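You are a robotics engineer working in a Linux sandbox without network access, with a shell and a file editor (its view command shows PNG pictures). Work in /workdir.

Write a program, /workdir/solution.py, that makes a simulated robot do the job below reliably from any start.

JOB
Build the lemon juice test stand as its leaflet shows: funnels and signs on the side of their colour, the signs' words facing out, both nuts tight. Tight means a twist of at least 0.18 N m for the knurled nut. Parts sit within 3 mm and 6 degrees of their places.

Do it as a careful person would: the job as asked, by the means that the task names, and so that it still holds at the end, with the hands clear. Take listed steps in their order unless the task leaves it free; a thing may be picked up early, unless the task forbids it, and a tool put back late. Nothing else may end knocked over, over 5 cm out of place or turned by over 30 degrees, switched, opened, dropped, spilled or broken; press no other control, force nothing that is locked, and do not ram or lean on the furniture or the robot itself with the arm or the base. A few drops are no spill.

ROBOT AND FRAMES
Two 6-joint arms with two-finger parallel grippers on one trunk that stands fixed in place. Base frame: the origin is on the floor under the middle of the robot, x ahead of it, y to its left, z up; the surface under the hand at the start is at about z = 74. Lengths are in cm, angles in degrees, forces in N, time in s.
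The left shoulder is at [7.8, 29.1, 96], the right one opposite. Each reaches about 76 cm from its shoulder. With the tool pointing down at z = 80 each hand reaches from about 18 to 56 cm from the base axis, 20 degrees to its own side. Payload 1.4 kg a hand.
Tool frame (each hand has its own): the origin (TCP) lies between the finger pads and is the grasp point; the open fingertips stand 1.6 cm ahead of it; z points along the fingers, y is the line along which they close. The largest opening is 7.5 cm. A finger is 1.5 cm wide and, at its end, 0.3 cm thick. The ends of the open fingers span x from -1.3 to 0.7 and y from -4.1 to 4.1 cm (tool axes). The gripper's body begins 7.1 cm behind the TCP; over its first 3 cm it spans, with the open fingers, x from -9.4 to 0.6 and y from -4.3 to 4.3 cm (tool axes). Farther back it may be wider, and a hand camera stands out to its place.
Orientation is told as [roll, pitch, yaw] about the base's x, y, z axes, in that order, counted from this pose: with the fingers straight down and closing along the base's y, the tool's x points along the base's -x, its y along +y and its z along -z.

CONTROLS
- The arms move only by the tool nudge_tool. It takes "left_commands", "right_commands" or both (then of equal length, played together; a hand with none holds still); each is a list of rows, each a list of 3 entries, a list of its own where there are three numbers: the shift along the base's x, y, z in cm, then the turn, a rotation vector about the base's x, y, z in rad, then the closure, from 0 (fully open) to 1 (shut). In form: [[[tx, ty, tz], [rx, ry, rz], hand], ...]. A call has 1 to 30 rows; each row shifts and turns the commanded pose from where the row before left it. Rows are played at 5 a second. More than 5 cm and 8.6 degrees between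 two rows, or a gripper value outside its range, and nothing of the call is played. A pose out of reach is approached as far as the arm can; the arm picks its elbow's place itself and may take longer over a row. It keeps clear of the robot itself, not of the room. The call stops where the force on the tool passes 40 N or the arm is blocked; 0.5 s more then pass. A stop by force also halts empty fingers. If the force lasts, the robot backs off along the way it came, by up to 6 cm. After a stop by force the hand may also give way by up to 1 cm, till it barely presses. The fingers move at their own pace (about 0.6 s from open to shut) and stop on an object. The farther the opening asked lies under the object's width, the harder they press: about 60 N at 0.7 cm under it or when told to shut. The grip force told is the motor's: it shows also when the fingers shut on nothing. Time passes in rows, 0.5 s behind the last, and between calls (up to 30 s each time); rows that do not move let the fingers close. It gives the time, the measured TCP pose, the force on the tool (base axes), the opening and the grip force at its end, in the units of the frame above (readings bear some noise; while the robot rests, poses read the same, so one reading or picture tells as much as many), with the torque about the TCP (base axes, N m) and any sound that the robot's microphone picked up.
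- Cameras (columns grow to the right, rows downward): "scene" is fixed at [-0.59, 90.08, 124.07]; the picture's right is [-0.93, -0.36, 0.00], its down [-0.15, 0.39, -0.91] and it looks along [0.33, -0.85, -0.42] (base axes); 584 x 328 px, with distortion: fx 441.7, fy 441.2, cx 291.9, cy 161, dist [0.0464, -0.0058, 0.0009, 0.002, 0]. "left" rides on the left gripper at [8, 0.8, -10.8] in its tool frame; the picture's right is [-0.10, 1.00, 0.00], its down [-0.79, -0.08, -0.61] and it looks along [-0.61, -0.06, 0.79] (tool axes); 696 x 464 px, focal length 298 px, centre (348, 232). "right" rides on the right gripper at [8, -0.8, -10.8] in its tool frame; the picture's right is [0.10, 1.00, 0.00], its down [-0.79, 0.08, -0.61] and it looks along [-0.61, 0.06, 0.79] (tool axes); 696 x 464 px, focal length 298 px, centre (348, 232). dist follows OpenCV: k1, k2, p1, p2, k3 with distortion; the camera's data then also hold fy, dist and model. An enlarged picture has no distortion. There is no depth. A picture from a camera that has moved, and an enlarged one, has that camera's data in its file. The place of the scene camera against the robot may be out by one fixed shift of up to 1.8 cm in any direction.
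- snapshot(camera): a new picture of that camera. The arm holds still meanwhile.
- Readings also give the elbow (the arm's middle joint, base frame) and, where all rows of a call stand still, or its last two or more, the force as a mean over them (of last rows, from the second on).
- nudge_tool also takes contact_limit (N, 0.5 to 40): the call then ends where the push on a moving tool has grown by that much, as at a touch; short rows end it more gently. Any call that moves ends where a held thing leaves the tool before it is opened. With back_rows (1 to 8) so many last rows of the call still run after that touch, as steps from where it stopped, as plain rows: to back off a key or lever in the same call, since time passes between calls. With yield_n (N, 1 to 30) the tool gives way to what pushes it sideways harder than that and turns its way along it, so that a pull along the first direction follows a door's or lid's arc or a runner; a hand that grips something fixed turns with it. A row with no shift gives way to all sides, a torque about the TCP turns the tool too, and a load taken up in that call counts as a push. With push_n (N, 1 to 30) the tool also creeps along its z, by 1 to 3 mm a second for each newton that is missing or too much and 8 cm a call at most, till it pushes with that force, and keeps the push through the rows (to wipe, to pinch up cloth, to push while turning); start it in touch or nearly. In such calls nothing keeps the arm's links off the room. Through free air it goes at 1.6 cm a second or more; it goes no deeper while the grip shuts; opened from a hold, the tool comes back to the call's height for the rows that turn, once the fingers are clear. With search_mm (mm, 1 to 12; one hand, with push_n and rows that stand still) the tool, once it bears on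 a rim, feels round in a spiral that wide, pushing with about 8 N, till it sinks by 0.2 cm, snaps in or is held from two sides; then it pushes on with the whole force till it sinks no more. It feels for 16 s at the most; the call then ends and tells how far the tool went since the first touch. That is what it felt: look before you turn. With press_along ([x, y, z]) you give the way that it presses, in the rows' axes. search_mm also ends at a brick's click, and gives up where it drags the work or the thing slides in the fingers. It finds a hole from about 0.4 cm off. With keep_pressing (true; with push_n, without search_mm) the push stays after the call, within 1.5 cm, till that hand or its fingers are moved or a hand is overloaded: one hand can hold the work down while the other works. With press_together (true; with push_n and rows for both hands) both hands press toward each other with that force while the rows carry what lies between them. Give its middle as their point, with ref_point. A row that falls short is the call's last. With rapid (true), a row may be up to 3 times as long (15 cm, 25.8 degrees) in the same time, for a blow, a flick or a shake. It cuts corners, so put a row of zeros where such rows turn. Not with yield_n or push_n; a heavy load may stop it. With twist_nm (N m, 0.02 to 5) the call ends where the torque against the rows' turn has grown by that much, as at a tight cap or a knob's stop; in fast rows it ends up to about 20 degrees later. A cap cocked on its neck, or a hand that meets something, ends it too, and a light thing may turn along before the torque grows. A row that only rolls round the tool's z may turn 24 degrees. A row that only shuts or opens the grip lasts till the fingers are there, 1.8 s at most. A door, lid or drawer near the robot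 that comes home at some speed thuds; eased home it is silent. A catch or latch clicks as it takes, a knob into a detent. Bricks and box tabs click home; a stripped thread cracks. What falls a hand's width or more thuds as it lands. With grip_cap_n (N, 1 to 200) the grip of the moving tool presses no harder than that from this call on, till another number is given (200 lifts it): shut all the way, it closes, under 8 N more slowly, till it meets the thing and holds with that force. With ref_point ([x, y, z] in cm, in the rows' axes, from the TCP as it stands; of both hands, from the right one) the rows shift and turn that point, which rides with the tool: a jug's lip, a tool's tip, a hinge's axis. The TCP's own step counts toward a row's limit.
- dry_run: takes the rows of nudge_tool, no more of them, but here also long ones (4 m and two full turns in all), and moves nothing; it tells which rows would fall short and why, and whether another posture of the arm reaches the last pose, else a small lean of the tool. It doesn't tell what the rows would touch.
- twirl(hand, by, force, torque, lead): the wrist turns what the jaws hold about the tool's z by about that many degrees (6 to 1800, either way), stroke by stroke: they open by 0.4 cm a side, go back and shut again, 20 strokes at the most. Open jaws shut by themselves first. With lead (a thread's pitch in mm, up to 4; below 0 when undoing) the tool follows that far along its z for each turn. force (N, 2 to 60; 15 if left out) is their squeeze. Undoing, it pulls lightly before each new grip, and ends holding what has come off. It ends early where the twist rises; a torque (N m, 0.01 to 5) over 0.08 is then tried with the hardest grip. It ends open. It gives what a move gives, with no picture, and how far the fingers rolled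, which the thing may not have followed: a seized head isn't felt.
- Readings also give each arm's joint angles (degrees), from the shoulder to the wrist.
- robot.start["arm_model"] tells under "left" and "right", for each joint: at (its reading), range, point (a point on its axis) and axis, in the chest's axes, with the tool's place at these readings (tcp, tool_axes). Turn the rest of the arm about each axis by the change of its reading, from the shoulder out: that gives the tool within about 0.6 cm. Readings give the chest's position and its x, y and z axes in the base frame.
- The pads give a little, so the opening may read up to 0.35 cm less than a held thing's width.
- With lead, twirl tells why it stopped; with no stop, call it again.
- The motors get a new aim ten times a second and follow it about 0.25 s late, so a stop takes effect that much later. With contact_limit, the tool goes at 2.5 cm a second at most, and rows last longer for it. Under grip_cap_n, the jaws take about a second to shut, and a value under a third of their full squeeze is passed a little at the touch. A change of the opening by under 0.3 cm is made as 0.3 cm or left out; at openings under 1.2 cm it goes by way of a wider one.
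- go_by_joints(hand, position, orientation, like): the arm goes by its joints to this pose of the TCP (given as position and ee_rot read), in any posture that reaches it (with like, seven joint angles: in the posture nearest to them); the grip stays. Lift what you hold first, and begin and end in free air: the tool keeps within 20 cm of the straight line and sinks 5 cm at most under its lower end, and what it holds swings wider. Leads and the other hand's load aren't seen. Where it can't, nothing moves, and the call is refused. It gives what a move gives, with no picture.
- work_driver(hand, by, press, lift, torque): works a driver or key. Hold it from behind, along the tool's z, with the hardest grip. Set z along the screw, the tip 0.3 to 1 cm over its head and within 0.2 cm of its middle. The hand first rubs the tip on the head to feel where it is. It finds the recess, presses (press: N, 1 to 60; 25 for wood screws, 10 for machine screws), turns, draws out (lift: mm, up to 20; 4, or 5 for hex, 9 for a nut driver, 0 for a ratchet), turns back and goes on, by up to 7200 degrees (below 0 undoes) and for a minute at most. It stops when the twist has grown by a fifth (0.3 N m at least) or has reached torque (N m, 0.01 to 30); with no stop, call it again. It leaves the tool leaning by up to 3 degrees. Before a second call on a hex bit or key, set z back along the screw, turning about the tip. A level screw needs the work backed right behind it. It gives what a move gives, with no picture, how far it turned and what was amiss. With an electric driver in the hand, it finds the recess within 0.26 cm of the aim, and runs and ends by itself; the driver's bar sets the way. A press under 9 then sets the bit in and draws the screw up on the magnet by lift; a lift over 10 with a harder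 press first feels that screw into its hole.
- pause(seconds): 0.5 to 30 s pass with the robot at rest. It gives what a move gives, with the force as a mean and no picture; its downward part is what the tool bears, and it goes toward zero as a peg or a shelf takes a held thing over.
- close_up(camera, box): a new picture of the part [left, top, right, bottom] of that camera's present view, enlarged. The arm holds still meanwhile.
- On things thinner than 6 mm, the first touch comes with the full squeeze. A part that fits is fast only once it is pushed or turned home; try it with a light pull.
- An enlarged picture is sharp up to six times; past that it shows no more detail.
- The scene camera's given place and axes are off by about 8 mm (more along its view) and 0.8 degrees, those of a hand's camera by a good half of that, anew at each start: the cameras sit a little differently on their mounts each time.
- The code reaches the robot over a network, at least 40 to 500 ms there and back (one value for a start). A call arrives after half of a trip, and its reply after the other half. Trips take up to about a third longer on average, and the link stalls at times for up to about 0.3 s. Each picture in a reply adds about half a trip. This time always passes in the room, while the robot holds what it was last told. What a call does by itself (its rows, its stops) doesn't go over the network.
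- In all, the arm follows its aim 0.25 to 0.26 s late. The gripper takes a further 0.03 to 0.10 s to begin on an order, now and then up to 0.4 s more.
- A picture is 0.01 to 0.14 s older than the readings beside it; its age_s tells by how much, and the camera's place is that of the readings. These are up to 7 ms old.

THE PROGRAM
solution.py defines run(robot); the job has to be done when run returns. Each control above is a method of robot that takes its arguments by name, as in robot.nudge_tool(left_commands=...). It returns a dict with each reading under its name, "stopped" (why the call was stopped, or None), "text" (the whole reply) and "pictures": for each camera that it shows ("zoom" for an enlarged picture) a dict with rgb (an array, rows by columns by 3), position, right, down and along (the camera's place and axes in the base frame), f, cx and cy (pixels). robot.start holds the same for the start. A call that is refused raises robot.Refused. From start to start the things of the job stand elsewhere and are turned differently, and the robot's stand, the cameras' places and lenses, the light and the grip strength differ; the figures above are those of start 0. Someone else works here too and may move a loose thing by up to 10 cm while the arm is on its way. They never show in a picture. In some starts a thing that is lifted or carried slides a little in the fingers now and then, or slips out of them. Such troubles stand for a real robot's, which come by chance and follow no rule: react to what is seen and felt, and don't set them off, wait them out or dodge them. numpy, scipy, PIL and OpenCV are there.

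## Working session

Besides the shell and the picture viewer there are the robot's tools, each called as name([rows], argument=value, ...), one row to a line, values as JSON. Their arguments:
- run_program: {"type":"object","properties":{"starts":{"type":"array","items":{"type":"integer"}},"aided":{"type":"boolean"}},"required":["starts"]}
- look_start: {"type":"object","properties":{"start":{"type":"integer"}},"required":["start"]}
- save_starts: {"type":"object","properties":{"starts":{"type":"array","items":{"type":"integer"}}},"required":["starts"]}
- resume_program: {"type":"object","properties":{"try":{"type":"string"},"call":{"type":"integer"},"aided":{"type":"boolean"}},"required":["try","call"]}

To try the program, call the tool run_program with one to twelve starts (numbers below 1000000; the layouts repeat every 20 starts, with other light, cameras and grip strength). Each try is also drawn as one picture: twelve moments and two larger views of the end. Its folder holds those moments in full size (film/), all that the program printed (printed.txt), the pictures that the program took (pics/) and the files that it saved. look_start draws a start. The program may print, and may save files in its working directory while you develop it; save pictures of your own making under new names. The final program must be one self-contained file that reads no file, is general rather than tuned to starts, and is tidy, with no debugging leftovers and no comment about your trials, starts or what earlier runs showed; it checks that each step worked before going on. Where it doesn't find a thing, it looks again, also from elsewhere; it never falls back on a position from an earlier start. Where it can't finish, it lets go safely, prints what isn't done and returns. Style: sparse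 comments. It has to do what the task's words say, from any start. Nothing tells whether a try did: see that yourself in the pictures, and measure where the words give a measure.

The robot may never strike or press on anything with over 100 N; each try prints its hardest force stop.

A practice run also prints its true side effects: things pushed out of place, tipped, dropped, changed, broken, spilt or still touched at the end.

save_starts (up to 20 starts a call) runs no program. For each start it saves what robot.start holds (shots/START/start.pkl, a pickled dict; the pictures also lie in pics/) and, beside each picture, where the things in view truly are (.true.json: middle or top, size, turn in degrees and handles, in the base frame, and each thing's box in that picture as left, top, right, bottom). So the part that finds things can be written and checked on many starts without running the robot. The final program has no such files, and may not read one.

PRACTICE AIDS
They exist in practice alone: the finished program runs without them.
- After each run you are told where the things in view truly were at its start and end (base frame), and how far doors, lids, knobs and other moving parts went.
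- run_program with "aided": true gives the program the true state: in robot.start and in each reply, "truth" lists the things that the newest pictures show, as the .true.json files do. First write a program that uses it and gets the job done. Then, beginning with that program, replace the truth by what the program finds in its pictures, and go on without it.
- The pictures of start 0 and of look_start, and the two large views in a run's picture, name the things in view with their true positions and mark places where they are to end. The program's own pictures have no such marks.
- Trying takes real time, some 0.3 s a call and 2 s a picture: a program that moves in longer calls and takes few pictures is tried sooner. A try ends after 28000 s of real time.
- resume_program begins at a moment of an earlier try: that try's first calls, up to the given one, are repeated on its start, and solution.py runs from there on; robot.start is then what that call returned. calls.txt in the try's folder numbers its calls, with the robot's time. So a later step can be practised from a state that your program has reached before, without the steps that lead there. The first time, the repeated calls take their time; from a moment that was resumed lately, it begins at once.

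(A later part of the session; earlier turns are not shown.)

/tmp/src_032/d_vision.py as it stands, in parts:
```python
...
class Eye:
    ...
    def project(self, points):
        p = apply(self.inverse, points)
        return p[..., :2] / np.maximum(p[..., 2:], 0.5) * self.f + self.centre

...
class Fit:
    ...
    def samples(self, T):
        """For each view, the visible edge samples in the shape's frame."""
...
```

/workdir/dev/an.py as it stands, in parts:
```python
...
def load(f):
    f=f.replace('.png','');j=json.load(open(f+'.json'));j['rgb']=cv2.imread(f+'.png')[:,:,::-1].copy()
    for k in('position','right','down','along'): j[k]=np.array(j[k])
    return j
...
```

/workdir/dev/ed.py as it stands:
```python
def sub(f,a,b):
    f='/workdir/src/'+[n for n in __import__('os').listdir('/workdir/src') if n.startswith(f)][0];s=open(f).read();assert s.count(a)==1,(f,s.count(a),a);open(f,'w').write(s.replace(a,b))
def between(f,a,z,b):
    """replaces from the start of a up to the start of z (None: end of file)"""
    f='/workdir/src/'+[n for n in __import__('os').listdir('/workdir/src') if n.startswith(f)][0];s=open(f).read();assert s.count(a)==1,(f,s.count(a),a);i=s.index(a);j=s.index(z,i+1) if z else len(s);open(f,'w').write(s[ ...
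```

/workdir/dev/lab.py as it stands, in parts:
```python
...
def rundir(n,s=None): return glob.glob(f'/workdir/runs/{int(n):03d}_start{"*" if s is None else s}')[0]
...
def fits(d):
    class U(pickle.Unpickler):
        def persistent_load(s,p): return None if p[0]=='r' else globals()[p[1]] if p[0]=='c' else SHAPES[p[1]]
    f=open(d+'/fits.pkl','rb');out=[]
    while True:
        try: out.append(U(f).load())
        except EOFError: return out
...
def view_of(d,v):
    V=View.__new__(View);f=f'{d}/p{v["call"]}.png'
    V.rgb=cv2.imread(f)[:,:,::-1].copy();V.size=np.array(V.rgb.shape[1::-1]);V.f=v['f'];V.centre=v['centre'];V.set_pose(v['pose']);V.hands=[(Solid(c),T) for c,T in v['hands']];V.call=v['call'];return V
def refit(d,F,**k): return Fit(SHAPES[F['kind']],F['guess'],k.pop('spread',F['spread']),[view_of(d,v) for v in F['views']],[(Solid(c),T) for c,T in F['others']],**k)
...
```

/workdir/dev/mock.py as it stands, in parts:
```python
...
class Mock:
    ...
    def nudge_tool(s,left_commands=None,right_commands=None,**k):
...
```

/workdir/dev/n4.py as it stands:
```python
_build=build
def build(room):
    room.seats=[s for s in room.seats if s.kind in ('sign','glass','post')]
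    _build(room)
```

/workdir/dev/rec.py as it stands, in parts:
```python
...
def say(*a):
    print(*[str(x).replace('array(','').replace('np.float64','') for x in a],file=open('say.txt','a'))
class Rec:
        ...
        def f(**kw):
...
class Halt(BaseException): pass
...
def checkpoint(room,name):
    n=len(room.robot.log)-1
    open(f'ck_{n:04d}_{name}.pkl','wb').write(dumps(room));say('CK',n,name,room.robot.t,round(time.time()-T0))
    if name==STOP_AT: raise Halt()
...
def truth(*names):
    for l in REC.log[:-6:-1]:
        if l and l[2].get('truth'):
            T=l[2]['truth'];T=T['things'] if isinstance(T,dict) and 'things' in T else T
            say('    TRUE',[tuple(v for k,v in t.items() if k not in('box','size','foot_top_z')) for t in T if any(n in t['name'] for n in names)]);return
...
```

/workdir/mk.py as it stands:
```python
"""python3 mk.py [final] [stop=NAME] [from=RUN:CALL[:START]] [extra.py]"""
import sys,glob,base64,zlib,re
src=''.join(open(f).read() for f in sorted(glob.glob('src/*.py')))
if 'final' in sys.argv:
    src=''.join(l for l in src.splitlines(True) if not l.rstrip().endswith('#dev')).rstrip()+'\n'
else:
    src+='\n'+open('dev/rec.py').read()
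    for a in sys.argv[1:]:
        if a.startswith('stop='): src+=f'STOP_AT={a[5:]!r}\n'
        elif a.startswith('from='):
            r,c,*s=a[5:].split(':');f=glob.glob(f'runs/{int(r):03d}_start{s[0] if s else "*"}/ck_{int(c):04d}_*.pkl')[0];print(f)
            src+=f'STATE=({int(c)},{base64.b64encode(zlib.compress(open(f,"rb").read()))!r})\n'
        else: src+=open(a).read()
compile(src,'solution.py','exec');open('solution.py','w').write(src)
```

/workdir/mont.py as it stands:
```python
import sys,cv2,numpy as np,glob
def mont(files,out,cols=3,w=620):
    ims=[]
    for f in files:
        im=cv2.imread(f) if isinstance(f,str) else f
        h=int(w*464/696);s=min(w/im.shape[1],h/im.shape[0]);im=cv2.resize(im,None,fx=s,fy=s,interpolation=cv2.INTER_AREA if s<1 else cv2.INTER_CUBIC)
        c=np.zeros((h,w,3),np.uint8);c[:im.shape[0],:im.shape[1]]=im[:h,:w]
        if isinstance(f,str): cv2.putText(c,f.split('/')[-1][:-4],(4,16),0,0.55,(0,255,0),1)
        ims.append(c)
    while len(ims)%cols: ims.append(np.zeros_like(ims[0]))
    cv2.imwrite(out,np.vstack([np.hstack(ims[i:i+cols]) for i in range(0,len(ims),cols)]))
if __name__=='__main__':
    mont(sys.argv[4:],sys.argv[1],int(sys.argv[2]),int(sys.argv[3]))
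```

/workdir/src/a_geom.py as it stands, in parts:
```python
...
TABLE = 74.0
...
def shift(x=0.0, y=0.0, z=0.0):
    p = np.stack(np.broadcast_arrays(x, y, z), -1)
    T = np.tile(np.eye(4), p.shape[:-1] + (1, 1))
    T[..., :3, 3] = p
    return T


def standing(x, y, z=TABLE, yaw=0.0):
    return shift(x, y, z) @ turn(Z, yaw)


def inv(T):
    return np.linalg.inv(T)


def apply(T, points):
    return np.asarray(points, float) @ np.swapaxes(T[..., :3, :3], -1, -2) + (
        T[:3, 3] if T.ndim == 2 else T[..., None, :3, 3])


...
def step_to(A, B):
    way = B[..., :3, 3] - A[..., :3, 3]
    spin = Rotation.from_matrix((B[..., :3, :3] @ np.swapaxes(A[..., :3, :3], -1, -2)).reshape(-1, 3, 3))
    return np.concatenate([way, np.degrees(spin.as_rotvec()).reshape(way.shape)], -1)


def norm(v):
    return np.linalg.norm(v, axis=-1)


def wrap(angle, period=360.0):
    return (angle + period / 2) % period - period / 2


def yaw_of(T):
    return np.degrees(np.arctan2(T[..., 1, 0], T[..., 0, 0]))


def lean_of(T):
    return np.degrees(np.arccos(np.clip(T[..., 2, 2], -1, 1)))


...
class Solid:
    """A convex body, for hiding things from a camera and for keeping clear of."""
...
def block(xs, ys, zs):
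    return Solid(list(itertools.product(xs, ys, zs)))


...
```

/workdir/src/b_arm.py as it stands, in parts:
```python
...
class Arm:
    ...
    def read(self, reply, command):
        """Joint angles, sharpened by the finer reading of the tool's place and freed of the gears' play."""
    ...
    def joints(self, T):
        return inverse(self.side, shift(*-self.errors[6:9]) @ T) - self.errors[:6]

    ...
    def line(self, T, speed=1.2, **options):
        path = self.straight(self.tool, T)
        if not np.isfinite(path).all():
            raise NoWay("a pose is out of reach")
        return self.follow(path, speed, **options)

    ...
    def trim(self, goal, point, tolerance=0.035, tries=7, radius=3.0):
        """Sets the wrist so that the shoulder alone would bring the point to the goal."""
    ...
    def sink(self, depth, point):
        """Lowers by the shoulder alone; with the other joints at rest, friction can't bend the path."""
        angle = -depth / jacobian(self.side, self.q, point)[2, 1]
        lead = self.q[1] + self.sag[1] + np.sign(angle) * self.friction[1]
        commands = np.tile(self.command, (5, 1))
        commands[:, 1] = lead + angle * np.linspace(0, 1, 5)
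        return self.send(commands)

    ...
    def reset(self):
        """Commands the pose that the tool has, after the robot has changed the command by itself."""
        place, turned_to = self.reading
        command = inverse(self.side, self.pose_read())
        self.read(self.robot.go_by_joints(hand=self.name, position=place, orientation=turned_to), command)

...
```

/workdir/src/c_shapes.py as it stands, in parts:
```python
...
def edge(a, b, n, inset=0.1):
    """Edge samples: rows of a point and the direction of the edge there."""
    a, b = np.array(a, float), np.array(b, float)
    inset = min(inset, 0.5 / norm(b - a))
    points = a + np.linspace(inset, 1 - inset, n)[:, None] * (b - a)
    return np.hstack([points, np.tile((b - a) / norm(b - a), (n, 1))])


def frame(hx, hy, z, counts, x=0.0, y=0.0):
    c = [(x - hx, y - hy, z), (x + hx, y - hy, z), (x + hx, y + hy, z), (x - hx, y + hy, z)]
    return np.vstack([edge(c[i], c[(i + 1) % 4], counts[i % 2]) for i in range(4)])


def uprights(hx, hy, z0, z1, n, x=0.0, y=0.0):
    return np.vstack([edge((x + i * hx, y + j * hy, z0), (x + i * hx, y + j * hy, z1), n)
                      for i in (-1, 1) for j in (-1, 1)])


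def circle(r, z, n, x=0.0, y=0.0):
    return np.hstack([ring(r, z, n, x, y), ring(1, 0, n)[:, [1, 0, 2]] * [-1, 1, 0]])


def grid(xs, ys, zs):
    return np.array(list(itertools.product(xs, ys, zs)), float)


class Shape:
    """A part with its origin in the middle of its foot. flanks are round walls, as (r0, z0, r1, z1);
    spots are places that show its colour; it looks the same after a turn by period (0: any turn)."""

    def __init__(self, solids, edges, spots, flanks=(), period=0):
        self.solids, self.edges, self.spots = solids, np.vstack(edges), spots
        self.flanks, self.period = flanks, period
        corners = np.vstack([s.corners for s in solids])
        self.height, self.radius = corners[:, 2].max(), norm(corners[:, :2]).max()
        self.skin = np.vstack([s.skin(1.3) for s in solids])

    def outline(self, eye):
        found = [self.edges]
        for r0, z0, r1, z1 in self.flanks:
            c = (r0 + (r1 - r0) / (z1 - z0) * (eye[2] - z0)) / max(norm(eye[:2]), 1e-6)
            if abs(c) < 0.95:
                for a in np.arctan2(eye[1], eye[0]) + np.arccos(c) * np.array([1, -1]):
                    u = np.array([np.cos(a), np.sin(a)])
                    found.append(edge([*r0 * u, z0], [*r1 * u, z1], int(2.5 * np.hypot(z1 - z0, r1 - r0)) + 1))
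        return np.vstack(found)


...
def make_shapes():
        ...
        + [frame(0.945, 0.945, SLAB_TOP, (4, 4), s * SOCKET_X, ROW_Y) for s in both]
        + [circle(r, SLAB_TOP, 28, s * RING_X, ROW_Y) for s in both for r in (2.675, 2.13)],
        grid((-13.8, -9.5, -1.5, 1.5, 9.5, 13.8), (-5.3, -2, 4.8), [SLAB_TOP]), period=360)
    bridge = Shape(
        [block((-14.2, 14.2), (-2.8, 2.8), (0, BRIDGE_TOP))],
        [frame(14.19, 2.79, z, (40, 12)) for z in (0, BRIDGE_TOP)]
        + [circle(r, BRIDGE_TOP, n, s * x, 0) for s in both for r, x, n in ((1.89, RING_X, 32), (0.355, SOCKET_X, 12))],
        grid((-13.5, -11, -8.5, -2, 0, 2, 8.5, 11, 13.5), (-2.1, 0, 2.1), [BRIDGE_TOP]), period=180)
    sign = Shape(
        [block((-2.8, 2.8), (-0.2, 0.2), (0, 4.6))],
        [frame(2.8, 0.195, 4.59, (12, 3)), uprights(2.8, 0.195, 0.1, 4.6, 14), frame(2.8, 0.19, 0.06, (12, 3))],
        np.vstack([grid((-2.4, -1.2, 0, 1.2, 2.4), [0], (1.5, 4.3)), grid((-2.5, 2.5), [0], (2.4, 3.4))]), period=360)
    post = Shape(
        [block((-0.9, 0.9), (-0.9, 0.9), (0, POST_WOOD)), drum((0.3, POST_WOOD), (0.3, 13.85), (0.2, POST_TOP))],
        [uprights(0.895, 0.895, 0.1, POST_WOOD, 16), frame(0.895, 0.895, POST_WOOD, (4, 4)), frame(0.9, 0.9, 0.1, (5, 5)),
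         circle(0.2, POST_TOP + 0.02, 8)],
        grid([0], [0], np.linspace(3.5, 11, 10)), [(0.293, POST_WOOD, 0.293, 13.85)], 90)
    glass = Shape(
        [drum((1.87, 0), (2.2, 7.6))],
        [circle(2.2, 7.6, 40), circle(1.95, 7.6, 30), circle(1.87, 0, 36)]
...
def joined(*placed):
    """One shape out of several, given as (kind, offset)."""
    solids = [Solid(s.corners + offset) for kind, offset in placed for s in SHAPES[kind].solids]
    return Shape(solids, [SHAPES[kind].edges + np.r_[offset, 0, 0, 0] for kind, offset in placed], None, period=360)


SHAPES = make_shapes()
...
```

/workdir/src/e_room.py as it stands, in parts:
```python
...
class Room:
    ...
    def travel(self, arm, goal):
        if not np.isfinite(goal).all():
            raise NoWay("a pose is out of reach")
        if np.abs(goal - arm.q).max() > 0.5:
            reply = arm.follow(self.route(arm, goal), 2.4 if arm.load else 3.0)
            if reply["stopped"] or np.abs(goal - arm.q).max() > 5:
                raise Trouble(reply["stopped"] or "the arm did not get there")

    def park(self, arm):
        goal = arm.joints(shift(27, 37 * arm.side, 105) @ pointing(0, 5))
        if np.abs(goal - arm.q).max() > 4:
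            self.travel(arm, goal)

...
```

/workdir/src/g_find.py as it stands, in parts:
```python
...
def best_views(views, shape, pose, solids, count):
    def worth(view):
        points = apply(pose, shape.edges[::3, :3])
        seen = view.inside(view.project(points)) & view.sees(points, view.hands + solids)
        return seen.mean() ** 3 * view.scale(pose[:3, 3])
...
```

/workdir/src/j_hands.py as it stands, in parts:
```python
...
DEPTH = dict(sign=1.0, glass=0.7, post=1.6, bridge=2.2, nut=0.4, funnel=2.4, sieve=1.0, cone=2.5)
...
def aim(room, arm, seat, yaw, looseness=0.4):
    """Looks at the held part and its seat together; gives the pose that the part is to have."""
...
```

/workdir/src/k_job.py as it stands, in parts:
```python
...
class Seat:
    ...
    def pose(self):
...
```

View /workdir/v/a.png

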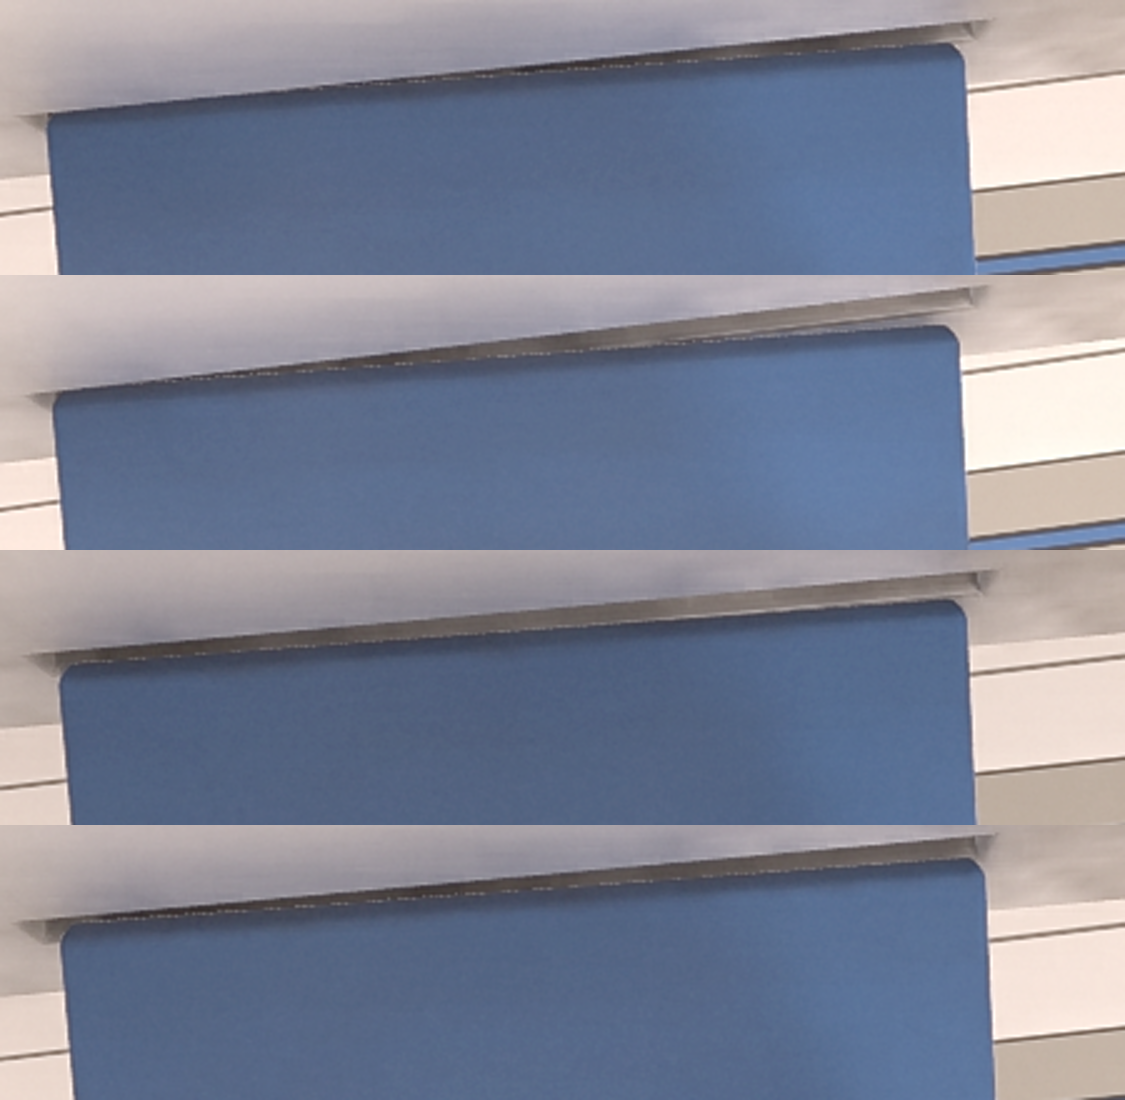

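```bash
cd /workdir && grep -n "search_mm" -r dev/*.py /tmp/src_032 | head; grep -l "search_mm" runs/*/calls.txt 2>/dev/null | head; ls runs | tr '\n' ' '
```

```text
002_start1 003_start11 004_start0 005_start0 005_start14 006_start0 007_start0 008_start0 009_start0 010_start0 011_start0 012_start0 013_start0 014_start0 015_start0 016_start5 017_start0 017_start13 018_start0 018_start10 018_start13 018_start8 019_start0 020_start0 021_start0 022_start0 023_start0 024_start0 025_start0 026_start0 027_start0 028_start0 029_start0 030_start0 031_start0 032_start1 032_start14 032_start17 032_start2 032_start4 032_start6 033_start2 034_start11 034_start3 035_start11 035_start3 
```

```bash
cd /workdir && cat > dev/s1.py <<'E'
def insert(room, arm, seat, goal):
    part = arm.load[0]
    depth, yaw = DEPTH[part.kind], yaw_of(inv(seat.pose()) @ goal)
    radius = part.shape.radius
    tool_for=lambda h: shift(z=h) @ goal @ inv(arm.load[1])
    height=lambda: (arm.tool @ arm.load[1])[2, 3] - goal[2, 3]
    room.park(arm.mate)
    room.travel(arm, arm.joints(tool_for(depth + 1.4)))
    goal = aim(room, arm, seat, yaw, 1.0)
    checkpoint(room,'above')
    for off,push,mm in (((0,0),8,4),((.25,0),8,5),((-.25,0),8,5),((0,.25),8,5),((0,0),4,4),((.2,.2),4,5)):
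        arm.line(tool_for(depth + 0.35), 0.8, free=False)
        arm.trim(shift(z=depth) @ goal, arm.load[1], 0.07, 3, radius)
        goal = aim(room, arm, seat, yaw)
        arm.trim(shift(*off,z=depth - 0.05) @ goal, arm.load[1], radius=radius)
        arm.sink(height() - depth + 0.3, arm.load[1])
        say('EXP', off,push,mm,'probe', step_to(goal, arm.tool @ arm.load[1]))
        t=room.robot.t
        r=room.robot.nudge_tool(**{arm.name+'_commands':[[[0,0,0],[0,0,0],1.0]]*3},push_n=push,search_mm=mm,press_along=[0,0,-1])
        arm.read(r,None)
        say('EXP   ',round(room.robot.t-t,1),step_to(goal, arm.tool @ arm.load[1]),r[arm.name+'_contact_force'],[l for l in r['text'].split('\n') if not l.startswith(('left','right','chest','time'))])
        arm.reset()
        goal = aim(room, arm, seat, yaw)
        say('EXP    seen', step_to(goal, arm.tool @ arm.load[1]));truth('blue sign','slab')
        arm.line(shift(z=depth + 0.8 - height()) @ arm.tool, 0.5, free=False)
    raise Halt()
E
python3 mk.py from=35:126:11 dev/n4.py dev/s1.py
```

```text
runs/035_start11/ck_0126_sign1.pkl
```

resume_program(try="035_start11", call=126, aided=true)

```text
start 11: the program ran to its end; ended at 582 s after 144 calls; force stops 0; side effects: jt sign blue is still touched; picture: runs/036_start11/film.png
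truly, at the start (base frame, cm): marble slab middle [58.0, -1.2, 75.1], turned 80.0 degrees; funnel bridge middle [41.0, 0.0, 74.6], turned -95.0 degrees; square post middle [61.7, 33.3, 81.4], turned -93.0 degrees; test glass middle [30.5, -6.9, 77.8], turned -15.0 degrees; blue sign middle [55.5, 25.6, 77.7], turned -93.0 degrees; blue funnel middle [71.3, -45.9, 76.7], turned 121.0 degrees; pip sieve middle [50.5, -24.3, 75.6], turned -109.0 degrees; reamer cone middle [31.7, -15.3, 76.7], turned -78.0 degrees; square post middle [61.3, 26.1, 81.4], turned -93.0 degrees; test glass middle [76.3, 28.4, 77.8], turned -35.0 degrees; red sign middle [55.9, 34.4, 77.7], turned -93.0 degrees; red funnel middle [65.0, -30.8, 76.7], turned 86.0 degrees; pip sieve middle [45.6, -47.4, 75.6], turned 3.0 degrees; reamer cone middle [37.8, -30.0, 76.7], turned 153.0 degrees; knurled nut middle [41.1, 17.7, 74.8], turned -1.0 degrees; knurled nut middle [39.2, 35.1, 74.8], turned 98.0 degrees
truly, at the end (base frame, cm): marble slab middle [57.9, -1.2, 75.1], turned 80.0 degrees; funnel bridge middle [41.0, 0.0, 74.6], turned -95.0 degrees; square post middle [61.7, 33.3, 81.4], turned -93.0 degrees; test glass middle [30.5, -6.9, 77.8], turned -15.0 degrees; blue sign middle [60.4, -12.5, 79.0], turned 78.0 degrees; blue funnel middle [71.3, -45.9, 76.7], turned 121.0 degrees; pip sieve middle [50.5, -24.3, 75.6], turned -109.0 degrees; reamer cone middle [31.7, -15.3, 76.7], turned -78.0 degrees; square post middle [61.3, 26.1, 81.4], turned -93.0 degrees; test glass middle [76.3, 28.4, 77.8], turned -35.0 degrees; red sign middle [63.9, 8.7, 77.5], turned 79.0 degrees; red funnel middle [65.0, -30.8, 76.7], turned 86.0 degrees; pip sieve middle [45.6, -47.4, 75.6],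 turned 3.0 degrees; reamer cone middle [37.8, -30.0, 76.7], turned 153.0 degrees; knurled nut middle [39.2, 35.1, 74.8], turned 98.0 degrees; leaflet middle [78.2, -1.3, 87.3], turned -90.0 degrees
```

```bash
cd /workdir && grep "EXP\|STOP\|CK\|TRUE\|REFUSED" runs/036_start11/say.txt | cut -c1-420
```

```text
CK 173 above 381.4 228
EXP (0, 0) 8 4 probe [ 0.01  0.    0.93 -0.77 -0.66  0.26]
EXP    18.5 [  0.59  -1.16   0.47  -8.63 -12.     3.57] [-6.7, 7.8, 11.1] ['the left tool went since the first touch: [-0.31, -0.21, 0.01]']
EXP    seen [  0.89  -1.04   1.21  -8.53 -13.11   4.03]
    TRUE [('marble slab', [58.0, -1.2, 75.1], 80.0, 0), ('blue sign', [60.8, -13.1, 78.7], 80.0, 16)]
EXP (0.25, 0) 8 5 probe [ 0.23 -0.11  0.97 -0.99 -0.79  0.63]
   STOP 197 stopped in row 3 (left hand): it sank and bears again, or is held from two sides; the commanded pose is now the measured one
EXP    8.7 [ 2.13 -0.39 -1.15 -4.22 -4.53  3.  ] [-1.5, 1.8, 2.9] ['the left tool went since the first touch: [1.22, 0.32, -2.13]', 'stopped in row 3 (left hand): it sank and bears again, or is held from two sides; the commanded pose is now the measured one']
EXP    seen [ 2.32 -0.15 -1.07 -4.21 -4.61  3.31]
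    TRUE [('marble slab', [58.0, -1.2, 75.1], 80.0, 0), ('blue sign', [62.3, -12.6, 76.4], 79.0, 6)]
EXP (-0.25, 0) 8 5 probe [-0.04 -0.33  1.03 -0.94 -0.49 -0.21]
EXP    18.8 [  0.45  -1.05   0.49  -9.71 -11.89   2.85] [-5.4, 5.2, 11.0] ['the left tool went since the first touch: [-0.5, 0.15, 0.05]']
EXP    seen [  0.79  -0.84   1.34  -9.19 -12.87   3.32]
    TRUE [('marble slab', [58.0, -1.2, 75.1], 80.0, 0), ('blue sign', [60.5, -13.0, 78.7], 78.0, 15)]
EXP (0, 0.25) 8 5 probe [-0.02  0.3   0.85  0.38  0.23  0.24]
   STOP 232 stopped in row 3 (left hand): it sank and bears again, or is held from two sides; the commanded pose is now the measured one
EXP    10.9 [ 1.93 -0.26 -1.28 -4.16 -4.33  3.64] [-2.9, 3.7, 1.6] ['the left tool went since the first touch: [0.91, 0.35, -2.12]', 'stopped in row 3 (left hand): it sank and bears again, or is held from two sides; the commanded pose is now the measured one']
EXP    seen [ 2.14 -0.01 -1.19 -4.09 -4.42  3.91]
    TRUE [('marble slab', [57.9, -1.2, 75.1], 80.0, 0), ('blue sign', [62.3, -12.5, 76.4], 80.0, 6)]
EXP (0, 0) 4 4 probe [-0.15 -0.04  0.91 -0.3  -0.26 -0.29]
EXP    18.0 [  0.33  -0.84   0.56  -7.62 -11.28   1.88] [4.5, -4.3, 7.3] ['the left tool went since the first touch: [-0.21, 0.0, 0.0]']
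EXP    seen [  0.68  -0.58   1.26  -7.56 -13.01   2.44]
    TRUE [('marble slab', [57.9, -1.2, 75.1], 80.0, 0), ('blue sign', [60.5, -12.9, 78.7], 78.0, 14)]
EXP (0.2, 0.2) 4 5 probe [ 0.21  0.04  0.95 -0.19 -0.01 -0.02]
EXP    18.5 [  0.45  -0.99   0.64  -8.99 -11.08   2.3 ] [6.0, -6.1, 5.4] ['the left tool went since the first touch: [-0.42, 0.03, 0.06]']
EXP    seen [  0.85  -0.56   1.3   -8.96 -12.73   2.99]
    TRUE [('marble slab', [57.9, -1.2, 75.1], 80.0, 0), ('blue sign', [60.7, -12.9, 78.7], 78.0, 14)]
```

```bash
cd /workdir && sed -n '112,470p' runs/035_start11/say.txt | grep "probe\|wiggle\|seen\|TRUE" | sed -e "s/('red sign'[^)]*)//" | cut -c1-90 | tr '\n' ' ' | sed -e 's/probe/\nprobe/g' -e 's/  */ /g' | cut -c1-230; python3 - <<'E'
import pickle
L=pickle.load(open('/workdir/runs/035_start11/log.pkl','rb'))
print([t for t in L[187][2]['truth'] if 'blue sign' in t['name']] if isinstance(L[187][2]['truth'],list) else L[187][2]['truth'].keys())
E
```

```text
 
probe 1.0 [-0.17 -0.12 0.94 -0.12 -1.1 0.44] wiggle [-0.06 -0.33 0.92 -0.04 -2.01 0.55] seen [ 0.05 -0.05 1.01 0.11 -2.39 0.73] TRUE [('blue sign', [60.3, -12.6, 78.5], 78.0, 3), ] 
probe 1.0 [-0. -0.06 0.93 0.85 -0.68 -0.16] wiggle [ 0.14 -0.28 0.92 0.39 -1.85 0.24] seen [ 0.16 -0.08 1.05 0.56 -1.86 0.24] TRUE [('blue sign', [60.4, -12.6, 78.5], 77.0, 2), ] 
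probe 1.0 [-0.02 -0.05 0.98 -0.35 0.28 0.42] wiggle [ 0.24 -0.3 0.97 -0.94 -0.57 0.55] seen [ 0.24 -0.06 1.03 -0.55 -0.55 0.52] TRUE [('blue sign', [60.5, -12.6, 78.5], 77.0, 0), ] 
probe 1.0 [-0.25 0.08 0.91 0.11 0.84 0.22] wiggle [ 0.04 -0.15 0.9 -0.5 -0.02 0.37] seen [ 0.13 0.06 1.02 -0.29 -0.27 0.4 ] TRUE [('blue sign', [60.4, -12.5, 78.5], 77.0, 1), ] 
probe 1.0 [-0.05 -0.11 0.94 -0.42 0.03 -0.08] wiggle [ 0.18 -0.33 0.92 -0.72 -0.99 0.29] seen [ 0.18 -0.18 1.03 -0.37 -1.08 0.22] TRUE [('blue sign', [60.4, -12.7, 78.5], 77.0, 0), ] 
probe 1.0 [-0.15 0.05 0.94 0.23 -0.73 0.13] wiggle [-0.09 -0.48 0.88 -0.71 -2.23 0.46] seen [ 0.14 -0.05 1.02 -0.32 -2.2 0.63] TRUE [('blue sign', [60.4, -12.6, 78.5], 77.0, 1), ] 
probe 1.0 [ 0.12 -0.15 0.96 -0.16 -0.41 0.21] wiggle [ 0.2 -0.38 0.93 -0.72 -0.64 0.24] seen [ 0.27 -0.2 1.03 -0.53 -0.82 0.25] TRUE [('blue sign', [60.5, -12.7, 78.5], 77.0, 0), ] 
probe 1.0 [-0.03 -0.16 0.93 -0.47 -0.23 -0.09] wiggle [ 0.21 -0.41 0.94 -0.95 -1.05 0.31] seen [ 0.2 -0.19 1.03 -0.57 -0.94 0.25] TRUE [('blue sign', [60.4, -12.7, 78.5], 77.0, 1), ] 
probe 1.0 [-0.03 -0.14 1.16 -0.88 0.03 -0.13] wiggle [ 0.06 -0.24 0.93 -1.19 -0.43 0.09] seen [-0. -0.01 1.02 -0.86 0.02 0.34] TRUE [('blue sign', [60.3, -12.5, 78.5], 77.0, 2), ] 
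probe 1.0 [ 0.07 -0.12 0.99 0.75 0.02 0.04] wiggle [ 0.17 -0.25 0.94 0.45 -0.4 0.24] seen [ 0.21 -0.07 1.03 0.87 -0.27 0.15] TRUE [('blue sign', [60.5, -12.7, 78.5], 76.0, 3), ] 
probe 1.0 [-0.22 0.02 0.97 0.4 0.15 -0.01] wiggle [-0.17 -0.17 0.95 -0.17 -0. 0.12] seen [-0.11 0.1 1.04 0.01 -0.13 0.19] TRUE [('blue sign', [60.2, -12.5, 78.5], 77.0, 2), ] 
probe 1.0 [-0.01 -0.15 1.02 0.77 -0.32 -0.08] wiggle [ 0.09 -0.37 0.93 0.25 -1.74 0.46] seen [ 0.19 -0.15 1.02 0.58 -1.81 0.49] TRUE [('blue sign', [60.4, -12.7, 78.5], 77.0, 2), ] 
probe 1.0 [-0. -0.05 0.88 0.23 0.3 -0.21] wiggle [ 0.15 -0.26 0.89 -0.14 -0.33 -0.04] seen [ 0.23 -0.09 1.03 -0.03 -0.41 -0.06] TRUE [('blue sign', [60.5, -12.6, 78.5], 76.0, 2), ] 
probe 1.0 [-0.02 -0.08 1.02 0.28 0.01 -0.21] wiggle [ 0.33 -0.24 0.99 -0.3 -1.19 0.33] seen [ 0.22 -0.16 1.01 0.07 -1.17 0.17] TRUE [('blue sign', [60.4, -12.7, 78.5], 76.0, 1), ] 
probe 1.0 [ 0.14 -0.22 0.95 -1.24 0.27 0.02] wiggle [ 0.29 -0.39 0.93 -1.59 -0.14 -0.04] seen [ 0.41 -0.18 1.06 -1.6 -0.2 -0.03] TRUE [('blue sign', [60.7, -12.7, 78.5], 76.0, 2), ] 
probe 1.0 [-0.05 -0.08 0.93 -0.01 -0.09 0.28] wiggle [ 0.24 -0.12 0.9 -0.46 -1.15 0.78] seen [ 0.22 -0.09 1.02 -0.32 -1.35 0.66] TRUE [('blue sign', [60.4, -12.6, 78.5], 77.0, 1), ] 
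probe 1.0 [ 0.01 0.01 0.95 -0.69 0.13 -0.27] wiggle [ 0.03 -0.41 0.92 -0.73 -1.22 -0.09] seen [ 0.16 -0.09 1.01 -0.47 -1.23 0.16] TRUE [('blue sign', [60.4, -12.6, 78.5], 77.0, 1), ] 
probe 1.0 [-0.03 -0.13 0.88 0.17 0.41 0.19] wiggle [ 0.14 -0.35 0.89 -0.19 0.05 0.23] seen [ 0.2 -0.16 1.02 -0.08 -0.06 0.14] TRUE [('blue sign', [60.5, -12.7, 78.5], 77.0, 2), ] 
probe 1.0 [-0.07 -0.1 0.87 -0.09 0.48 0.21] wiggle [ 0.1 -0.35 0.88 -0.49 -0.21 0.37] seen [ 0.19 -0.14 1.03 -0.39 -0.34 0.36] TRUE [('blue sign', [60.5, -12.7, 78.5], 77.0, 1), ] 
probe 1.0 [ 0.11 -0.16 0.96 0.51 -0.19 -0.24] wiggle [-0.07 -0.58 0.94 0.35 -0.58 -0.27] seen [ 0.15 -0.12 1.02 0.56 -0.6 -0.11] TRUE [('blue sign', [60.4, -12.7, 78.5], 76.0, 2), ] 
probe 1.0 [ 0.02 -0.13 0.97 0.54 -0.58 -0.08] wiggle [ 0.05 -0.27 0.85 0.19 -0.82 0.09] seen [ 0.1 -0.1 1. 0.44 -0.85 -0.02] TRUE [('blue sign', [60.4, -12.7, 78.5], 76.0, 2), ] 
probe 1.0 [ 0.03 -0.14 0.89 -0.12 -0.46 0.07] wiggle [ 0.22 -0.36 0.9 -0.62 -0.93 0.21] seen [ 0.23 -0.16 1.03 -0.42 -0.75 0.19] TRUE [('blue sign', [60.5, -12.7, 78.5], 77.0, 2), ] 
probe 1.0 [-0.03 -0.06 0.91 0.09 -0.34 -0.12] wiggle [ 0.22 -0.23 0.86 -0.47 -1.2 0.17] seen [ 0.23 -0.14 1.01 -0.09 -1.08 0.1 ] TRUE [('blue sign', [60.5, -12.7, 78.5], 76.0, 2), ] 
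probe 1.0 [ 0.01 -0.02 1. 0.72 -0.35 -0.11] wiggle [ 0.23 -0.24 0.95 0.11 -1.33 0.29] seen [ 0.27 -0.12 1.01 0.27 -1.25 0.18] TRUE [('blue sign', [60.5, -12.7, 78.5], 76.0, 2), ] 
probe 1.0 [ 0.02 -0.03 1.01 -0.27 -0.07 -0.38] wiggle [-0.05 -0.05 0.42 -0.25 -0.13 -0.49] seen [ 0.04 -0.04 0.03 -0.33 -0.8 -0.54] TRUE [('blue sign', [60.2, -12.6, 77.5], 81.0, 2), ] TRUE [('blue sign', [60.3, -12.6, 77.5], 81.0
[{'name': 'blue sign', 'centre': [60.3, -12.6, 78.5], 'size': [5.6, 0.4, 4.6], 'yaw': 78.0, 'tilt': 3, 'foot_top_z': [76.1, 80.8]}]
```

```bash
cd /workdir && python3 - <<'E'
exec(open('/workdir/dev/ed.py').read())
sub('c_', '''def grid(xs, ys, zs):''', '''def creases(corners, spacing):
    """Edge samples of a convex body, each followed by the normals of the two faces that meet there."""
    hull, found = ConvexHull(corners), []
    for i, k in np.ndindex(hull.neighbors.shape):
        normals = hull.equations[[i, hull.neighbors[i, k]], :3]
        if i < hull.neighbors[i, k] and normals[0] @ normals[1] < 0.999:
            a, b = corners[np.delete(hull.simplices[i], k)]
            found += [np.r_[row, normals.ravel()] for row in edge(a, b, int(norm(b - a) / spacing))]
    return np.array(found)


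def grid(xs, ys, zs):''')
sub('c_', '''    """A part with its origin in the middle of its foot. flanks are round walls, as (r0, z0, r1, z1);
    spots are places that show its colour; it looks the same after a turn by period (0: any turn)."""

    def __init__(self, solids, edges, spots, flanks=(), period=0):
        self.solids, self.edges, self.spots = solids, np.vstack(edges), spots
        self.flanks, self.period = flanks, period''', '''    """A part with its origin in the middle of its foot; it looks the same after a turn by period (0: any turn).

    spots show its colour. Flanks (round walls, as r0, z0, r1, z1) and creases count only where they bound its outline."""

    def __init__(self, solids, edges, spots, flanks=(), period=0, creases=np.zeros((0, 12))):
        self.solids, self.edges, self.spots = solids, np.vstack([np.zeros((0, 6)), *edges]), spots
        self.flanks, self.period, self.creases = flanks, period, creases''')
sub('c_', '''        found = [self.edges]
''', '''        facing = np.einsum("nij,nj->ni", self.creases[:, 6:].reshape(-1, 2, 3), eye - self.creases[:, :3])
        found = [self.edges, self.creases[facing.prod(1) < 0, :6]]
''')
sub('c_', '''    sign = Shape(
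        [block((-2.8, 2.8), (-0.2, 0.2), (0, 4.6))],
        [frame(2.8, 0.195, 4.59, (12, 3)), uprights(2.8, 0.195, 0.1, 4.6, 14), frame(2.8, 0.19, 0.06, (12, 3))],
        np.vstack([grid((-2.4, -1.2, 0, 1.2, 2.4), [0], (1.5, 4.3)), grid((-2.5, 2.5), [0], (2.4, 3.4))]), period=360)''',
'''    plate = np.vstack([grid((-2.8, 2.8), (-0.2, 0.2), (0.12, 4.6)), grid((-2.68, 2.68), (-0.08, 0.08), [0])])
    sign = Shape(
        [Solid(plate)], [], np.vstack([grid((-2.4, -1.2, 0, 1.2, 2.4), [0], (1.5, 4.3)), grid((-2.5, 2.5), [0], (2.4, 3.4))]),
        period=360, creases=creases(plate, 0.19))''')
sub('c_', '''    return Shape(solids, [SHAPES[kind].edges + np.r_[offset, 0, 0, 0] for kind, offset in placed], None, period=360)''',
'''    edges = [SHAPES[kind].edges + np.pad(offset, (0, 3)) for kind, offset in placed]
    folds = np.vstack([SHAPES[kind].creases + np.pad(offset, (0, 9)) for kind, offset in placed])
    return Shape(solids, edges, None, period=360, creases=folds)''')
sub('g_', '''apply(pose, shape.edges[::3, :3])''','''apply(pose, shape.outline(apply(inv(pose), view.eye))[::3, :3])''')
E
cat > /tmp/u1.py <<'E'
exec(open('/workdir/dev/lab.py').read())
say=lambda *a:None
def rel(d,kind,name,loose=3):
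    F=fits(d);L=pickle.load(open(d+'/log.pkl','rb'));out=[]
    for a,b in zip(F,F[1:]):
        if a['kind']==kind and b['kind']=='slab' and a['views'][-1]['call']==b['views'][-1]['call']:
            c=a['views'][-1]['call'];T=L[c][2].get('truth')
            if not T: continue
            S=[t for t in T if 'slab' in t['name']];P=[t for t in T if name in t['name']]
            if not S or not P: continue
            St=standing(*S[0]['centre'][:2],TABLE,S[0]['yaw']);old=inv(b['pose'])@a['pose'];h=SHAPES[kind].height/2
            p=min(P,key=lambda t:norm(apply(inv(St),t['centre'])-apply(old,[0,0,h])))
            a2=dict(a,guess=a['pose']);f=refit(d,a2,spread=a['spread']*loose);new=inv(b['pose'])@f.pose
            tc=apply(inv(St),p['centre']);per=SHAPES[kind].period or 1e-3
            e=lambda R:np.r_[apply(R,[0,0,h])-tc,wrap(yaw_of(R)-p['yaw']+S[0]['yaw'],per),lean_of(R)-p['tilt']]
            out.append(np.r_[c,e(old),e(new),f.match,f.weakest])
    return np.array(out)
if __name__=='__main__':
  for r in sys.argv[3:]:
    o=rel(rundir(*r.split(':')),sys.argv[1],sys.argv[2]);print(r);print(o[::max(1,len(o)//7)])
E
python3 /tmp/u1.py sign sign 35:11 35:3 32:1 32:14 2>&1 | tail -40
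```

```text
35:11
[[ 93.    -0.05  -0.     0.03   1.94   1.2   -0.04  -0.02  -0.02   0.65   1.42   0.96   0.88]
 [193.     0.    -0.     0.06   2.92   0.77  -0.01   0.03   0.04   4.11   2.76   0.82   0.64]
 [260.     0.02   0.    -0.01   4.14  -0.18   0.03  -0.03  -0.02   1.92  -0.78   0.95   0.9 ]
 [329.    -0.05   0.03   0.02   3.34  -1.14  -0.05   0.01   0.01   2.79  -1.05   0.95   0.9 ]
 [396.    -0.07   0.01   0.03   3.94  -1.59  -0.07  -0.     0.03   3.41  -1.73   0.95   0.94]
 [450.    -0.01   0.04   0.01   2.92  -1.38  -0.    -0.02   0.02   0.58  -1.26   0.97   0.94]
 [517.     0.01   0.09   0.04   3.59  -1.72   0.01   0.16   0.01   4.41  -0.78   0.87   0.72]
 [625.    -0.03   0.08   0.03  -0.89  -1.06  -0.03   0.04   0.02  -0.3    0.22   0.94   0.9 ]]
35:3
[[105.     0.07   0.06  -0.06   0.01  -0.58   0.07   0.06  -0.09  -0.01  -0.5    0.98   0.93]
 [112.     0.02   0.07  -0.06   0.12  -0.72   0.02   0.07  -0.09  -0.01  -0.85   0.99   0.97]
 [118.    -0.01   0.03  -0.09   0.19   0.58  -0.01   0.03  -0.09   0.18   0.12   0.99   0.99]
 [124.     0.02   0.03  -0.04  -0.21  -0.4    0.02   0.02  -0.06  -0.29  -0.61   0.99   0.97]
 [133.     0.06   0.1   -0.09   0.33  -0.98   0.06   0.1   -0.1    0.26  -0.99   0.99   0.96]
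 [151.    -0.02   0.2   -0.04   0.22   0.52  -0.03   0.2   -0.07  -0.07   0.54   0.98   0.92]
 [157.    -0.05   0.23  -0.01  -0.16  -0.36  -0.05   0.24  -0.05  -0.44  -0.77   0.98   0.88]
 [169.    -0.03   0.2   -0.06  -0.08  -0.36  -0.03   0.2   -0.07  -0.22  -0.35   0.99   0.98]
 [177.     0.01   0.22  -0.08  -0.23  -0.47   0.     0.22  -0.11  -0.65  -0.72   0.96   0.91]
 [184.    -0.01   0.19  -0.08  -0.19  -0.72  -0.02   0.19  -0.09  -0.36  -0.53   0.99   0.98]
 [190.    -0.08   0.25  -0.09  -0.04  -0.9   -0.08   0.26  -0.1   -0.16  -0.61   0.99   0.98]
 [197.    -0.03   0.18  -0.1    0.09  -0.72  -0.03   0.19  -0.11  -0.09  -0.91   0.99   0.96]]
32:1
[[62.   -0.07 -0.04  0.06 -0.25 -0.46 -0.07  0.02  0.02 -0.38 -0.58  0.97  0.93]
 [69.    0.01 -0.01 -0.01  0.12 -1.8   0.01  0.05 -0.04  0.02 -1.63  0.99  0.99]
 [76.   -0.04  0.02  0.    0.22 -1.38 -0.04  0.06  0.08  0.09 -0.95  0.99  0.98]]
32:14
[[ 60.     0.04   0.08   0.02   1.18  -0.06   0.04   0.13  -0.05   1.05   0.04   0.99   0.99]
 [ 66.     0.08   0.11  -0.06   0.75   0.34   0.07   0.15  -0.11   0.76   0.42   1.     0.99]
 [ 73.     0.07   0.1   -0.02   0.94  -0.22   0.07   0.14  -0.07   0.93  -0.69   0.99   0.99]
 [ 88.     0.04  -0.07  -0.    -0.28  -0.26   0.04  -0.01  -0.08  -0.35  -0.03   0.99   0.98]
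 [ 93.    -0.01   0.02  -0.07   0.63  -0.12  -0.01   0.08  -0.14   0.53  -0.32   0.99   0.99]
 [101.    -0.01  -0.02  -0.04  -0.27  -0.56  -0.01   0.03  -0.1   -0.28  -0.74   0.99   0.96]]
```

```bash
cd /workdir && cat > /tmp/u2.py <<'E'
exec(open('/workdir/dev/lab.py').read())
say=lambda *a:None
ims=[]
for r,c in ((('35','11'),193),(('35','11'),396),(('35','3'),157),(('35','3'),169)):
    d=rundir(*r);F=fits(d)
    for a,b in zip(F,F[1:]):
        if a['views'][-1]['call']==c and a['kind']=='sign' and b['kind']=='slab':
            f=refit(d,dict(a,guess=a['pose']),spread=a['spread']*3);v=view_of(d,a['views'][-1])
            im=cv2.resize((255*(v.rgb[:,:,::-1]/255.)**.7).astype(np.uint8),None,fx=1.4,fy=1.4,interpolation=cv2.INTER_CUBIC)
            g=refit(d,dict(b,guess=b['pose']),search=False)
            for T,E,col in((f.pose,f.samples(f.pose)[0],(0,255,0)),(b['pose'],g.samples(b['pose'])[-1],(0,255,255))):
                for p in (v.project(apply(T,E[:,:3]))+.5)*1.4-.5: cv2.circle(im,(int(p[0]*16),int(p[1]*16)),20,col,-1,cv2.LINE_AA,4)
            ims.append(im);print(c,f.doubt,g.doubt,apply(inv(f.pose),v.eye))
cv2.imwrite('v/a.png',np.vstack([np.hstack(ims[:2]),np.hstack(ims[2:])]))
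E
python3 /tmp/u2.py
```

```text
193 [0.04 0.01 0.01 0.27 1.58 0.84] [0.02 0.01 0.01 0.06 0.08 0.14] [ 1.1  13.32  2.49]
396 [0.06 0.02 0.01 0.4  1.79 1.51] [0.03 0.01 0.01 0.06 0.07 0.16] [ 0.76 13.25  2.66]
157 [0.02 0.01 0.02 0.41 0.3  0.61] [0.02 0.01 0.01 0.08 0.12 0.09] [ -0.56 -12.21  11.07]
169 [0.06 0.02 0.06 0.65 2.09 0.93] [0.02 0.01 0.01 0.07 0.1  0.11] [ -0.61 -12.13  11.14]
```

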